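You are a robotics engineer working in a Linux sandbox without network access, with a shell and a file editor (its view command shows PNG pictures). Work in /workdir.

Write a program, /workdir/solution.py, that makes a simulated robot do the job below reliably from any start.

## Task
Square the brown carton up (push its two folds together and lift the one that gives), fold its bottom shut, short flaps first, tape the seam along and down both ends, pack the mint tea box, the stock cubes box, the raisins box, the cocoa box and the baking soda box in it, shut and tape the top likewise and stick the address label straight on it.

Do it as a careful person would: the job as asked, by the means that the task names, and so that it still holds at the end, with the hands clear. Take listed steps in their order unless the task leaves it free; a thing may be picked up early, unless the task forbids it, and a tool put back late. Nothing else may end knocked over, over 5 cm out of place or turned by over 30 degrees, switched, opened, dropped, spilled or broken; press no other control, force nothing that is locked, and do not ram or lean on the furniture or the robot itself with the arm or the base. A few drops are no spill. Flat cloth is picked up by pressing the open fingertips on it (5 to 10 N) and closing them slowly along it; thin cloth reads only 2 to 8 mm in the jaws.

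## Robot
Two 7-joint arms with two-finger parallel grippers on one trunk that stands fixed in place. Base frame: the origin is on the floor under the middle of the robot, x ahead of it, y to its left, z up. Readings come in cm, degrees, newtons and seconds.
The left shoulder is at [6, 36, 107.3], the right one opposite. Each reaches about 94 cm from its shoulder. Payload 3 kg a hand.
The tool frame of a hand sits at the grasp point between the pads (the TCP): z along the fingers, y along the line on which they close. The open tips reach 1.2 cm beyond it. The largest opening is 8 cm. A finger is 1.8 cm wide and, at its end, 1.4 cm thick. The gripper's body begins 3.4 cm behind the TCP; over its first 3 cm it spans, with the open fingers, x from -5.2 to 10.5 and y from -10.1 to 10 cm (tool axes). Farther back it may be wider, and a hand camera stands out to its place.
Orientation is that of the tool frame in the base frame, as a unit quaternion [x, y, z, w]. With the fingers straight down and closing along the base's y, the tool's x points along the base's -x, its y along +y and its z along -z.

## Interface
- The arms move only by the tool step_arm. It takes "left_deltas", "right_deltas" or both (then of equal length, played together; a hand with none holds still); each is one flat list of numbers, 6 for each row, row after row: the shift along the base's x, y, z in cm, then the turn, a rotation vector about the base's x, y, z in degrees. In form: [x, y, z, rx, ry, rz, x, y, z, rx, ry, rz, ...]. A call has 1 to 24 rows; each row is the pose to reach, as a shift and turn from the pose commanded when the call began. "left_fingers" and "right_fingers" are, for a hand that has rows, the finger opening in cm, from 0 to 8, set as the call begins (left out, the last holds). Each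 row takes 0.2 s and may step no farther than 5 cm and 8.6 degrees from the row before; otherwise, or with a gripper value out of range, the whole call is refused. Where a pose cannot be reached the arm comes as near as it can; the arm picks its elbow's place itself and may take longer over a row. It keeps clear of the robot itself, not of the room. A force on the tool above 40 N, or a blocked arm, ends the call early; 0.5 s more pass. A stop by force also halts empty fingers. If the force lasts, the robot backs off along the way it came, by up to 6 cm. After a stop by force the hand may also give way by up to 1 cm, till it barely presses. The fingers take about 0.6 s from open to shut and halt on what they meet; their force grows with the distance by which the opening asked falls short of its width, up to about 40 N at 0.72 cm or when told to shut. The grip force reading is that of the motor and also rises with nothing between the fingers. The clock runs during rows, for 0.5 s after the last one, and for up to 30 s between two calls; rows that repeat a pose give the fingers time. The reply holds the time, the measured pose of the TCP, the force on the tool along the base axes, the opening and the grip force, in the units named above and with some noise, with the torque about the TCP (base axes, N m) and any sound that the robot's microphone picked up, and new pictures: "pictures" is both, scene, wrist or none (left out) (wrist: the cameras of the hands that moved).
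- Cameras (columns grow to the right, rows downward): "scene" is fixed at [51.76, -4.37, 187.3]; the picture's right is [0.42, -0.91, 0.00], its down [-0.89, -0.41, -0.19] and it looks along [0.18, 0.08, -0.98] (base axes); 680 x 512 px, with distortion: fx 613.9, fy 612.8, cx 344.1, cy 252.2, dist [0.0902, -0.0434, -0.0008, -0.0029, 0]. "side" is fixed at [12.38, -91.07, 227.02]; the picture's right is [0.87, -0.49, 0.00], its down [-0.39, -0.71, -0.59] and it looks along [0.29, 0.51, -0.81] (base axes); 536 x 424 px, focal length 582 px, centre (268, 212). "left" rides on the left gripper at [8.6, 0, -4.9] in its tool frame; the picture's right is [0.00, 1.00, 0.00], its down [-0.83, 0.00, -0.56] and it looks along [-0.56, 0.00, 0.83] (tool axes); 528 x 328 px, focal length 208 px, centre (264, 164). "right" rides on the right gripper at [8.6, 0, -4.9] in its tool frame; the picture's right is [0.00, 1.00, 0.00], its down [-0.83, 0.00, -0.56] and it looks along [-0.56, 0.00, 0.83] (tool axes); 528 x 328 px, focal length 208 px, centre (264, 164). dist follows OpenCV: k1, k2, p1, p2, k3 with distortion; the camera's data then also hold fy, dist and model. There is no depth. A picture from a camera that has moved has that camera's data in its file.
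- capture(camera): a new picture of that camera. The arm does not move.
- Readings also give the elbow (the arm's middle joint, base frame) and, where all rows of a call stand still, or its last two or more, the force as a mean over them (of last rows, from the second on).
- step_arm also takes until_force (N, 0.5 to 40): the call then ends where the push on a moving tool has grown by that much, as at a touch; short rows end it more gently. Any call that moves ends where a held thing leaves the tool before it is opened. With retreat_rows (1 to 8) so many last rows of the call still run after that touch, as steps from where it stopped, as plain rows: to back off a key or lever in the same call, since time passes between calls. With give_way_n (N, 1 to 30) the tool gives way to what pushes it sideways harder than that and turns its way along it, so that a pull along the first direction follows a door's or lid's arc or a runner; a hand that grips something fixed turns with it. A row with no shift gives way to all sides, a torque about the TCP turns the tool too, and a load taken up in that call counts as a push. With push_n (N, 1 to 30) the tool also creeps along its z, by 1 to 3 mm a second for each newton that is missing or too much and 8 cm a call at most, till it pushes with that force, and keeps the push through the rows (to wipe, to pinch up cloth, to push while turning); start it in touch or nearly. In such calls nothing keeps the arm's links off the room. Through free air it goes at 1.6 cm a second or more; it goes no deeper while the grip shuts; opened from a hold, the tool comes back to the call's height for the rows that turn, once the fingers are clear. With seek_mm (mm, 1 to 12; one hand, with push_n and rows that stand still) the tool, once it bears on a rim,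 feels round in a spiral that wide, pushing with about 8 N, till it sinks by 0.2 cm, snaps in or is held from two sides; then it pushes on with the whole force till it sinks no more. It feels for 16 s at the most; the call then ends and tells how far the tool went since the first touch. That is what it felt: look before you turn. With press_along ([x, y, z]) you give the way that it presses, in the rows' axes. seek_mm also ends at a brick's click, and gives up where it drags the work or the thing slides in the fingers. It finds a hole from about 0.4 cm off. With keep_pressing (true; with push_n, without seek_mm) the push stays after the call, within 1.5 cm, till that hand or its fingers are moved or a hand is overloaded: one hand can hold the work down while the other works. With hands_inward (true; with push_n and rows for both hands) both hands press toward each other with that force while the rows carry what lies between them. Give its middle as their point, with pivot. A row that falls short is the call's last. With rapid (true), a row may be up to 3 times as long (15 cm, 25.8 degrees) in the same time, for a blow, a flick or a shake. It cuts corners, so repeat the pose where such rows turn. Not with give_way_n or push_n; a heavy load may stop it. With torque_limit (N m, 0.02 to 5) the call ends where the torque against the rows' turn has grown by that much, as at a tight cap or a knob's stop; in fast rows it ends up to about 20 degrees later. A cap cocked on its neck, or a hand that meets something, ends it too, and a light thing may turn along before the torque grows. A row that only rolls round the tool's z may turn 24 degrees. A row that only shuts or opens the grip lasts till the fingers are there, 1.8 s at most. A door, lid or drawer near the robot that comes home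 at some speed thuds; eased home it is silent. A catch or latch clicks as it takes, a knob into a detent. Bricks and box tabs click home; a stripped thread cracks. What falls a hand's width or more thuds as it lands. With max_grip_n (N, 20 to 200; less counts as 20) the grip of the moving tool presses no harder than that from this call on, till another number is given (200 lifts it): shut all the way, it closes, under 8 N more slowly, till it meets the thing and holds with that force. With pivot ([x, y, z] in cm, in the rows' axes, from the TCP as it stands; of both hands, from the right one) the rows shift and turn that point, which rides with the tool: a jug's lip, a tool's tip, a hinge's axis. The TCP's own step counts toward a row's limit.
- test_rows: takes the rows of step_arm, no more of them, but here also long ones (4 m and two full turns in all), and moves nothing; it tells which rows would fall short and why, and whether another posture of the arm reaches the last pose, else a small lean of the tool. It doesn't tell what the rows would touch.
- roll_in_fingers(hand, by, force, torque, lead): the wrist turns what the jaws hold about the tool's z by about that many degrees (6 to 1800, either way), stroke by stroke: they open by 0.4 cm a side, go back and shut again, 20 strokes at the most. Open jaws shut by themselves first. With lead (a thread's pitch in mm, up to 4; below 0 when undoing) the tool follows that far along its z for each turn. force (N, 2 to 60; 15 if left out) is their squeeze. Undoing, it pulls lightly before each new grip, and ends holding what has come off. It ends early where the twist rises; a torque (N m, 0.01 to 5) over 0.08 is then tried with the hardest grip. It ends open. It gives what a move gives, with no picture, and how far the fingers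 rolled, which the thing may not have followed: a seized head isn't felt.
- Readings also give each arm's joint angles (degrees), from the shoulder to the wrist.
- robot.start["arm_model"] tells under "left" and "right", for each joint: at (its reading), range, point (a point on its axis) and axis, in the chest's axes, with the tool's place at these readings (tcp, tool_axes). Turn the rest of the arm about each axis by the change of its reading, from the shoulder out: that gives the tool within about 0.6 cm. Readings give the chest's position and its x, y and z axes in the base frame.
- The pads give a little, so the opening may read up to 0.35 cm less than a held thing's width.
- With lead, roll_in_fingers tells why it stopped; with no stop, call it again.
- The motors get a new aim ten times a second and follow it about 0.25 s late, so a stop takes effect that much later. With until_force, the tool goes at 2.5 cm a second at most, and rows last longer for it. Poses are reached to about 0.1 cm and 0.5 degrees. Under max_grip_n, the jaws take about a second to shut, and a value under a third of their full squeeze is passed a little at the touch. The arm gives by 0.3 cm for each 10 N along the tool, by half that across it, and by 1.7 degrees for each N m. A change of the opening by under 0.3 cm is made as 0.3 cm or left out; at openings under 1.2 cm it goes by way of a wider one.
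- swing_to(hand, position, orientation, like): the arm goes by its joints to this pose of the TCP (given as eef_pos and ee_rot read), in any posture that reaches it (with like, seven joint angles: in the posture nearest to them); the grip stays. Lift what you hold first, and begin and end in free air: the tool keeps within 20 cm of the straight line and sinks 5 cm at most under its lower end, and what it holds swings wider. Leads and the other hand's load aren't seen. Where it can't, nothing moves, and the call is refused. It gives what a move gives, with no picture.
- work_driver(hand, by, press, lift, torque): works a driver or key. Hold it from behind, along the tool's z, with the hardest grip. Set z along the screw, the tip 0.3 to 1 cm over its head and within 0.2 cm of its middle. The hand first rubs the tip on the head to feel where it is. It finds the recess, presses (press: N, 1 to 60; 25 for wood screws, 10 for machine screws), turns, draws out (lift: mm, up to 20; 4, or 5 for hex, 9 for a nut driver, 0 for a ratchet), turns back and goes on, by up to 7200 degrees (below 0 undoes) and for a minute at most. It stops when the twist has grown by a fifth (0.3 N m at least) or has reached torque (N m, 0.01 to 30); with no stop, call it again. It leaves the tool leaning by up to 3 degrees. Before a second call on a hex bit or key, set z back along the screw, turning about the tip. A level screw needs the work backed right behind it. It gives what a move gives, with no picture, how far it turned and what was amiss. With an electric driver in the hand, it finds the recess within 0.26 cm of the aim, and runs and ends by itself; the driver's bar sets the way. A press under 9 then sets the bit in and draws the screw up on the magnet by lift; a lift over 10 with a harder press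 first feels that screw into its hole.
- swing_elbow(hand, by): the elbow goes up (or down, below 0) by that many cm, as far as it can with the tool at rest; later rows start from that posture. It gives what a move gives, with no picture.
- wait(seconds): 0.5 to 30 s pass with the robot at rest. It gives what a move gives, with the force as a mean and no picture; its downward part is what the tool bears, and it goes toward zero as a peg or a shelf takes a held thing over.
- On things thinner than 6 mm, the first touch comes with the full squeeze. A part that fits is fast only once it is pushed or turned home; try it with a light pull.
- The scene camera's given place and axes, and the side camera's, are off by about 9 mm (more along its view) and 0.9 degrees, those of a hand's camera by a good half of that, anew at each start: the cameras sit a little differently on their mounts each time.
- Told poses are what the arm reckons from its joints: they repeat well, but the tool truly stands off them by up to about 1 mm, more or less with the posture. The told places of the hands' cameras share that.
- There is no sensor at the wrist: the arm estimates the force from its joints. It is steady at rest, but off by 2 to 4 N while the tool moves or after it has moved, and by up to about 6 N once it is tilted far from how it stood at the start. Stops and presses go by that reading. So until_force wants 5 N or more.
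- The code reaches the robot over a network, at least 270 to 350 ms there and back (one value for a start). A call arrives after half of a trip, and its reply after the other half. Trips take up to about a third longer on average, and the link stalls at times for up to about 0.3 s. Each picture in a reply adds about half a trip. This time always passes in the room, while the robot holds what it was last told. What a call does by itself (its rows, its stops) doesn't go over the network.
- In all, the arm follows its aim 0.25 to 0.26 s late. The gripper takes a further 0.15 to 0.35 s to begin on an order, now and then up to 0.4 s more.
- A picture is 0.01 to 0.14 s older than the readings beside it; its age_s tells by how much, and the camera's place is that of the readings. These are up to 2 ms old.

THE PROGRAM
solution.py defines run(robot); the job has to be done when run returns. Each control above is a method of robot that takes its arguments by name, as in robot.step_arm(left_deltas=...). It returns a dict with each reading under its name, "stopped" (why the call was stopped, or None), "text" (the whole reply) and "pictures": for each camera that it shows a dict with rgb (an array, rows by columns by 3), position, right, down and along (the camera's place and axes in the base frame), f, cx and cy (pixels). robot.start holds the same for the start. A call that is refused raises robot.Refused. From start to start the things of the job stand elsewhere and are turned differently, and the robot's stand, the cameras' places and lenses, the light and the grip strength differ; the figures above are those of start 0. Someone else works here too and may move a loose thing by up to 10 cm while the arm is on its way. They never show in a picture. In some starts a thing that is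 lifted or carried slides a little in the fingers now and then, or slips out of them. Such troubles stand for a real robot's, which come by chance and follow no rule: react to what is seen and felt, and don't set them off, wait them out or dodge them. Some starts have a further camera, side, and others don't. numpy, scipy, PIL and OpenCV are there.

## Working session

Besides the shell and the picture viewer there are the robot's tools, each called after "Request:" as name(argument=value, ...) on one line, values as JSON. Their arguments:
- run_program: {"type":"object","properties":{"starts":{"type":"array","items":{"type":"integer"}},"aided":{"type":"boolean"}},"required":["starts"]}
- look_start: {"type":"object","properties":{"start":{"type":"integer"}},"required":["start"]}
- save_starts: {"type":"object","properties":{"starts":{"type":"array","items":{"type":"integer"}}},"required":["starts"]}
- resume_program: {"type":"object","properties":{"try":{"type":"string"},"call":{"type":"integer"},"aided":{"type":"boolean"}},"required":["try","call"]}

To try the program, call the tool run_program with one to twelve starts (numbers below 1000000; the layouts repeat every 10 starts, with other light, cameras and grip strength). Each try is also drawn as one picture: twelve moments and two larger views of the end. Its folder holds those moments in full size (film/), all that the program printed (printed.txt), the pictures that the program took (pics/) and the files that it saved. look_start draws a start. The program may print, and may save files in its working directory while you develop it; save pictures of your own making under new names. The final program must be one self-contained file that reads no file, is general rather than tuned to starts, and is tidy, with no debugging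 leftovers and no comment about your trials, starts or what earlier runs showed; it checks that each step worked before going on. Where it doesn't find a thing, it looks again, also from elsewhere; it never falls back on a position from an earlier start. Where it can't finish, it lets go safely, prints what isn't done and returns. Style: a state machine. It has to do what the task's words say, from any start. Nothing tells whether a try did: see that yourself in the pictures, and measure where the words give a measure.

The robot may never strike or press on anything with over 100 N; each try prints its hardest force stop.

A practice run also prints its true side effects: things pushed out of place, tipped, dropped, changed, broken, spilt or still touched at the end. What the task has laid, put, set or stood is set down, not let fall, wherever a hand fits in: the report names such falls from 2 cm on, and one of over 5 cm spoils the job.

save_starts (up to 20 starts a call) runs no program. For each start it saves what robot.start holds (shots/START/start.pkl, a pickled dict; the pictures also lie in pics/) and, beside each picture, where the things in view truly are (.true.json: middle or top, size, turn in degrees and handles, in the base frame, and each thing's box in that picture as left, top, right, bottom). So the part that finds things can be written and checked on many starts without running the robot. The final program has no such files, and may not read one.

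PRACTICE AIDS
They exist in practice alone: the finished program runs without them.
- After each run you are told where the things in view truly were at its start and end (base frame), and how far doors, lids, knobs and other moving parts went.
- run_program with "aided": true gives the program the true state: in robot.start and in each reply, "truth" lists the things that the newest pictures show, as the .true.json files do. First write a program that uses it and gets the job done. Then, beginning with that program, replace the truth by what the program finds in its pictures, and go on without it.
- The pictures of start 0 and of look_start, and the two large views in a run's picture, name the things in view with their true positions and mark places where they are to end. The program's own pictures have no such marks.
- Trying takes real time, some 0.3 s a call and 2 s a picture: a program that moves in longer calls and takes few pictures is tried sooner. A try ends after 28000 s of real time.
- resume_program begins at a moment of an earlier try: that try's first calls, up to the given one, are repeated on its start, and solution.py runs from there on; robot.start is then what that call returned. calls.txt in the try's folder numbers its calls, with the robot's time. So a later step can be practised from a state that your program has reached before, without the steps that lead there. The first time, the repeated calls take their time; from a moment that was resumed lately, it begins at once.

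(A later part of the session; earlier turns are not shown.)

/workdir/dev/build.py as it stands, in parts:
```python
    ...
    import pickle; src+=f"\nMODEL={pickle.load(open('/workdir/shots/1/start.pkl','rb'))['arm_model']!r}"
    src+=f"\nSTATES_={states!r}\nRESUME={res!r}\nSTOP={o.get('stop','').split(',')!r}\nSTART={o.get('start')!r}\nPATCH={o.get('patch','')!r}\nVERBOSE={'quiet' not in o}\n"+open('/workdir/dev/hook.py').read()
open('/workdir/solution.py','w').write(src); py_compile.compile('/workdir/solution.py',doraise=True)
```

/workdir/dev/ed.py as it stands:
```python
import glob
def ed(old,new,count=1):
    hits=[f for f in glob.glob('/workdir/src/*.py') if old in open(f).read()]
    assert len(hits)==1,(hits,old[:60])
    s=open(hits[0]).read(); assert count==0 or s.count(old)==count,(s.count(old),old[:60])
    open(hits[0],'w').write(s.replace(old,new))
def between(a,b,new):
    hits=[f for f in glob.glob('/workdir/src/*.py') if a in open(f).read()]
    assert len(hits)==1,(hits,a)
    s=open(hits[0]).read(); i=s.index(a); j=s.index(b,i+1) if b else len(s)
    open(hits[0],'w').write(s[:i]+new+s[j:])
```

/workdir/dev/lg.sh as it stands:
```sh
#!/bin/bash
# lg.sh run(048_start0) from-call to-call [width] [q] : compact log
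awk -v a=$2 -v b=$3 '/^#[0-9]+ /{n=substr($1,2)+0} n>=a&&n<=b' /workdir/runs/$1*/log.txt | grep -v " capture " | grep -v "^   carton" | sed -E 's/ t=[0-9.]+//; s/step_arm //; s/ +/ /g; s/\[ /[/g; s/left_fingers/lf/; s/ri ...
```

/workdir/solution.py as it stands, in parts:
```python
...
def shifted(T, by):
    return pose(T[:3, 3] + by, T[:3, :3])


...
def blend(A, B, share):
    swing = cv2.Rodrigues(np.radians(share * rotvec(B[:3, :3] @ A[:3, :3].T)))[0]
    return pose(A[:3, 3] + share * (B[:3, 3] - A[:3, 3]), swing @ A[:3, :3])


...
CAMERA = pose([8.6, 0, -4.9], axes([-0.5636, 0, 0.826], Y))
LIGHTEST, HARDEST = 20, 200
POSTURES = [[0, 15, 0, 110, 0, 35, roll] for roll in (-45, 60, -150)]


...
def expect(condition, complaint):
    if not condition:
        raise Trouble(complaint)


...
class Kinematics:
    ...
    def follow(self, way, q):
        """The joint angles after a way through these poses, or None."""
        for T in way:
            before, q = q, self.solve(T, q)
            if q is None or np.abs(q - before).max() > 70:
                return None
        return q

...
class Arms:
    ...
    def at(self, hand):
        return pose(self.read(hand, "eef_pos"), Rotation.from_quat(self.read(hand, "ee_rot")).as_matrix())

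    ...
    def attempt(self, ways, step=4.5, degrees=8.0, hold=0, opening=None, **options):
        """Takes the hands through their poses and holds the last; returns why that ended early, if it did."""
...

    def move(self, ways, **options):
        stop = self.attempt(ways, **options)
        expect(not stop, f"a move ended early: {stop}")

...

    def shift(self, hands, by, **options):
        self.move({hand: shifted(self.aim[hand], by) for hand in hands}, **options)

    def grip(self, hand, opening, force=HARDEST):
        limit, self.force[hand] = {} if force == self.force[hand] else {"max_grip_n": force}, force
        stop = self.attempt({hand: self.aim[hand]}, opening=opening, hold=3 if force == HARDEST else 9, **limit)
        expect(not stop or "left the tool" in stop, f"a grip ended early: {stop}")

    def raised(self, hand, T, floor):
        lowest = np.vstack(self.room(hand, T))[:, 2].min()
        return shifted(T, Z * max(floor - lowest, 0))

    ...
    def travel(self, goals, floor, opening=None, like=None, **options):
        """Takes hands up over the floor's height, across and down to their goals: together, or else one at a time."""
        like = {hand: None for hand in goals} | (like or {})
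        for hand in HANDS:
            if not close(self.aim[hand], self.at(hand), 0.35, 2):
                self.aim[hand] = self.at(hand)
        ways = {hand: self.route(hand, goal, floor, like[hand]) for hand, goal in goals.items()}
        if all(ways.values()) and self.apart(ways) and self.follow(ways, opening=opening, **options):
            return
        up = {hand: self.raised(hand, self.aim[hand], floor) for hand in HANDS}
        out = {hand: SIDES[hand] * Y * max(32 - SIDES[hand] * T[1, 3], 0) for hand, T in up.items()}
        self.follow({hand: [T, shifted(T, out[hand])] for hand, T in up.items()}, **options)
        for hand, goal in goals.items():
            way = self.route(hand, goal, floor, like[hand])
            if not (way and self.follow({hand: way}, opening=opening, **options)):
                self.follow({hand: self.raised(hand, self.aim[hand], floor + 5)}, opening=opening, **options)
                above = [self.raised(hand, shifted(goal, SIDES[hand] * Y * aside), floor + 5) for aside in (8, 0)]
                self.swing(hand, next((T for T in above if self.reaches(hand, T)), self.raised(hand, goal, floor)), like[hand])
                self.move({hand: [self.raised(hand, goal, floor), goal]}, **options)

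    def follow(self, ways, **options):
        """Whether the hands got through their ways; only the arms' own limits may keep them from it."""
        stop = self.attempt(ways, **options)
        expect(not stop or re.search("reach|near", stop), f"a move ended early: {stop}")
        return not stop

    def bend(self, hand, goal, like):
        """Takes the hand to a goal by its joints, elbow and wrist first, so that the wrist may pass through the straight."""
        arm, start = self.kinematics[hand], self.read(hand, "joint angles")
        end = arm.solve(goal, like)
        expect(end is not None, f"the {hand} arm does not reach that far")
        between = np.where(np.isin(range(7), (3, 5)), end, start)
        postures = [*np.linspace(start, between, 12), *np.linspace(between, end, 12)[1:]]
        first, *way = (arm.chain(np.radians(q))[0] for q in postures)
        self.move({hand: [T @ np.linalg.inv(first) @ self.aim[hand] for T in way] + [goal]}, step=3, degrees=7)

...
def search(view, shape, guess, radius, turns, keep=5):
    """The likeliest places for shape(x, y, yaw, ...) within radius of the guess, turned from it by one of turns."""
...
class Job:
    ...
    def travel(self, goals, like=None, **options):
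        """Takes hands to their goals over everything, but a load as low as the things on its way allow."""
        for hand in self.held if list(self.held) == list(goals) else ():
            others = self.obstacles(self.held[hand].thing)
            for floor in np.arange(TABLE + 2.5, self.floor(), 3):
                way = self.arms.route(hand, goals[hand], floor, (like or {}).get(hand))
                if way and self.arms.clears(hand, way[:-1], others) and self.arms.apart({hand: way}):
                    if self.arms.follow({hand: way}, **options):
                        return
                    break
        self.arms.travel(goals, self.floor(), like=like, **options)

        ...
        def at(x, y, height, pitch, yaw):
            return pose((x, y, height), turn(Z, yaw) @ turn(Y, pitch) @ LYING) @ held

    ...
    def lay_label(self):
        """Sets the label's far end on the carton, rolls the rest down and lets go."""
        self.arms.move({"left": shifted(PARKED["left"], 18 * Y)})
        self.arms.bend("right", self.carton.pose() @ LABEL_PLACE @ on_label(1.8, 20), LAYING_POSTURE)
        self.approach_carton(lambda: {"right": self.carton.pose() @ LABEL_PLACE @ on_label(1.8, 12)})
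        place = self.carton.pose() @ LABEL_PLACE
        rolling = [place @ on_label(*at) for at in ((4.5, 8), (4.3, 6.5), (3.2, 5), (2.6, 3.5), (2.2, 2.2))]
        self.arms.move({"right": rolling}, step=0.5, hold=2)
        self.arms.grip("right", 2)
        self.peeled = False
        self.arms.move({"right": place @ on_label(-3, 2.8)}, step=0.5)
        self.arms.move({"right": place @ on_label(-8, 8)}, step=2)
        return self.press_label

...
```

View /workdir/v/a.png

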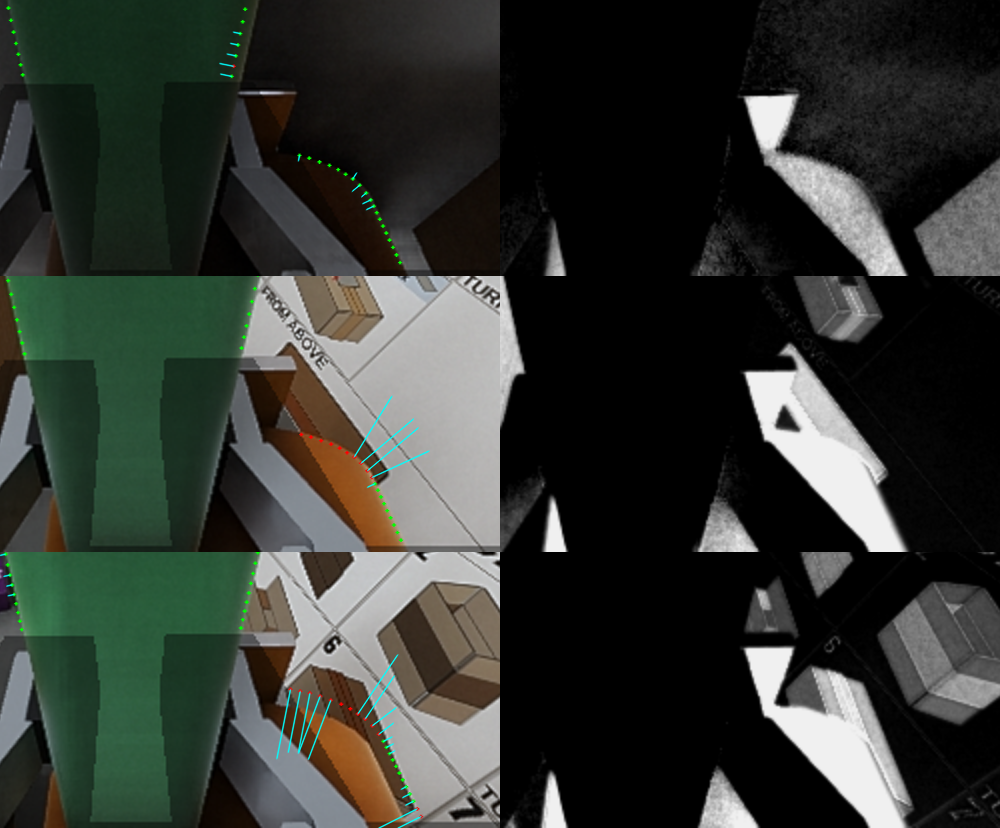

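```bash
cd /workdir; dev/lg.sh 106_start83 420 440 200 | grep -v "fit "; for r in 106_start82 105_start70; do n=$(grep -n "force" runs/$r/log.txt | grep -v until_force | head -1 | sed 's/.*:#\([0-9]*\) .*/\1/'); echo $r $n; dev/lg.sh $r $((n-5)) $((n+4)) 250 m| grep -v "fit "; done
```

```text
== take_label
#421 |l p=[36.0 34.0 105.9] F=[0.7 -1.2 -0.6] |r p=[36.1 -34.1 106.0] F=[0.4 -0.7 0.0] 
#422 rf=3.0 |r p=[36.1 -34.1 106.0] F=[0.4 -0.8 -0.2] 
#423 swing_to hand=right |r p=[53.2 -27.8 96.4] F=[-2.7 -0.1 1.6] 
#424 |r p=[53.4 -27.8 88.6] F=[-1.9 0.6 2.1] 
#426 |r p=[57.1 -28.1 82.7] F=[-0.9 1.0 0.9] 
#427 rf=1.4 |r p=[57.1 -28.1 82.7] F=[-1.6 0.5 1.4] 
#428 rf=1.4 |r p=[57.5 -28.0 83.8] F=[-1.6 1.5 0.2] 
#429 rf=0.0 |r p=[57.6 -28.1 84.4] F=[-1.5 1.4 9.3] 
#430 rf=0.0 |r p=[57.7 -28.1 84.6] F=[0.5 0.5 6.7] 
#431 |r p=[57.2 -28.0 87.5] F=[-0.5 0.5 0.3] 
#432 |r p=[53.0 -28.1 96.4] F=[-0.8 1.6 1.2] 
== lay_label
#434 |l p=[35.9 52.0 106.0] F=[0.5 0.7 -0.7] 
#435 |r p=[62.4 -5.9 123.0] F=[-0.7 -0.6 -0.8] 
#436 |r p=[57.5 10.1 105.3] F=[-1.5 0.4 1.4] 
#437 |r p=[57.5 10.2 97.4] F=[-2.0 0.2 2.5] 
#439 |r p=[58.1 10.0 88.0] F=[0.0 0.5 2.7] 
#440 |r p=[57.9 10.0 87.6] F=[-1.3 1.8 1.1] stopped in row 3 (right hand): the held thing left the tool; 
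!! a move ended early: stopped in row 3 (right hand): the held thing left the tool; 
== recover
106_start82 401
#396 rf=3.0 |r p=[36.0 -34.0 105.9] F=[-1.1 0.5 1.0] M=[0.1, 0.12, -0.02] 
#397 swing_to hand=right |r p=[56.8 -48.6 96.4] F=[-0.3 -2.1 0.6] M=[0.14, 0.14, 0.02] 
#398 |r p=[57.1 -48.6 88.6] F=[-1.2 -1.1 1.8] M=[0.04, 0.29, -0.1] 
#400 |r p=[60.8 -49.3 82.6] F=[-5.8 -0.2 0.7] M=[0.13, 0.22, -0.12] 
#401 rf=1.4 |r p=[61.1 -49.3 83.0] F=[1.2 -1.1 6.2] M=[0.02, -0.01, -0.04] stops so far: 1, the hardest at 40 N ; stopped in row 4 (right hand): the force on the tool passed its limit at 40 N (the readings are from after the stop); 
#402 rf=1.4 |r p=[61.2 -49.3 83.6] F=[0.7 -1.2 0.6] M=[0.15, 0.18, 0.0] stops so far: 1, the hardest at 40 N
#403 rf=0.0 |r p=[61.4 -49.3 83.9] F=[0.8 -2.3 9.7] M=[0.04, -0.1, -0.09] stops so far: 1, the hardest at 40 N
#404 rf=0.0 |r p=[61.2 -49.2 84.0] F=[0.0 -0.6 3.3] M=[0.05, 0.29, 0.06] stops so far: 1, the hardest at 40 N
#405 |r p=[61.0 -49.2 87.3] F=[0.2 -0.2 0.5] M=[-0.09, 0.21, -0.06] stops so far: 1, the hardest at 40 N
105_start70 388
#383 |r p=[53.9 -37.9 88.5] F=[-1.8 -0.5 2.0] M=[0.02, 0.15, -0.12] 
#385 |r p=[57.8 -38.9 82.6] F=[-1.3 -0.9 1.1] M=[0.04, 0.04, -0.09] 
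#386 rf=1.4 |r p=[57.8 -38.8 83.0] F=[-1.4 -0.8 3.0] M=[0.08, 0.02, -0.1] stopped in row 3 (right hand): the held thing left the tool; 
#387 rf=1.4 |r p=[58.2 -38.9 83.7] F=[-1.6 -0.9 1.4] M=[0.04, 0.11, 0.0] 
#388 rf=0.0 |r p=[58.5 -39.0 84.3] F=[4.3 -2.0 10.8] M=[-0.1, -0.38, -0.07] stops so far: 1, the hardest at 40 N ; stopped in row 1 (right hand): the force on the tool passed its limit at 40 N (the readings are from after the stop); 
#389 rf=0.0 |r p=[58.3 -38.9 84.4] F=[7.9 -3.2 13.3] M=[-0.11, -0.36, 0.08] stops so far: 1, the hardest at 40 N
#390 |r p=[57.6 -38.8 87.1] F=[-1.4 -0.5 2.0] M=[-0.06, 0.04, -0.09] stops so far: 1, the hardest at 40 N
#391 |r p=[53.4 -38.0 95.9] F=[-1.2 0.4 1.4] M=[-0.11, 0.16, -0.19] stops so far: 1, the hardest at 40 N
== lay_label
```

```bash
cd /workdir; cat > /tmp/e3.py <<'EOF'
import sys; sys.path.insert(0,'/workdir/dev')
from ed import *
between('''    def move(self, ways, **options):''','''    def shift(self''','''    def move(self, ways, tolerate=None, **options):
        """Returns whether the hands got through their ways; only a stop of the tolerated kind may keep them from it."""
        stop = self.attempt(ways, **options)
        expect(not stop or tolerate and re.search(tolerate, stop), f"a move ended early: {stop}")
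        return not stop

    def touch(self, hand, goal, step, force):
        """Goes straight toward the goal until the push on the hand grows by this force; returns whether it did."""
        start = self.aim[hand]
        if self.move({hand: goal}, TOUCHED, step=step, until_force=force):
            return False
        way, gone = (T[:3, 3] - start[:3, 3] for T in (goal, self.at(hand)))
        self.aim[hand] = blend(start, goal, gone @ way / (way @ way))
        return True

''')
ed('''        stop = self.attempt({hand: self.aim[hand]}, opening=opening, hold=3 if force == HARDEST else 9, **limit)
        expect(not stop or "left the tool" in stop, f"a grip ended early: {stop}")
''','''        self.move({hand: self.aim[hand]}, LET_GO, opening=opening, hold=3 if force == HARDEST else 9, **limit)
''')
between('''    def follow(self, ways, **options):''','''    def bend(self''','')
ed('''LIGHTEST, HARDEST = 20, 200
''','''LIGHTEST, HARDEST = 20, 200
TOUCHED, LET_GO, ARM_LIMITS = "as was asked", "left the tool", "reach|near"
''')
ed('self.follow(ways, opening=opening, **options)','self.move(ways, ARM_LIMITS, opening=opening, **options)')
ed('self.follow({hand: [T, shifted(T, out[hand])] for hand, T in up.items()}, **options)','self.move({hand: [T, shifted(T, out[hand])] for hand, T in up.items()}, ARM_LIMITS, **options)')
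ed('self.follow({hand: way}, opening=opening, **options)','self.move({hand: way}, ARM_LIMITS, opening=opening, **options)')
ed('self.follow({hand: self.raised(hand, self.aim[hand], floor + 5)}, opening=opening, **options)','self.move({hand: self.raised(hand, self.aim[hand], floor + 5)}, ARM_LIMITS, opening=opening, **options)')
ed('self.arms.follow({hand: way}, **options)','self.arms.move({hand: way}, ARM_LIMITS, **options)')
ed('''self.arms.move({"right": rolling}, step=0.5, hold=2)''','''self.arms.move({"right": rolling}, LET_GO, step=0.5, hold=2)''')
EOF
python3 /tmp/e3.py; grep -n "follow(" src/*.py | cut -c1-150; awk 'length>130' src/*.py; dev/build.py quiet; rm -rf /tmp/src_107; cp -r src /tmp/src_107; python3 -m pyflakes solution.py 2>&1 | head -5; df -h /workdir | tail -1
```

```text
src/c_arms.py:64:    def follow(self, way, q):
src/c_arms.py:216:            end = self.kinematics[hand].follow(way, self.read(hand, "joint angles"))
src/e_job.py:615:                    if arm.follow(way, arm.posture(T)) is not None and self.has_room(hand, opening, others, T, *way):
python3.13: No module named pyflakes
/dev/vda        252G   14G   68G  17% /
```

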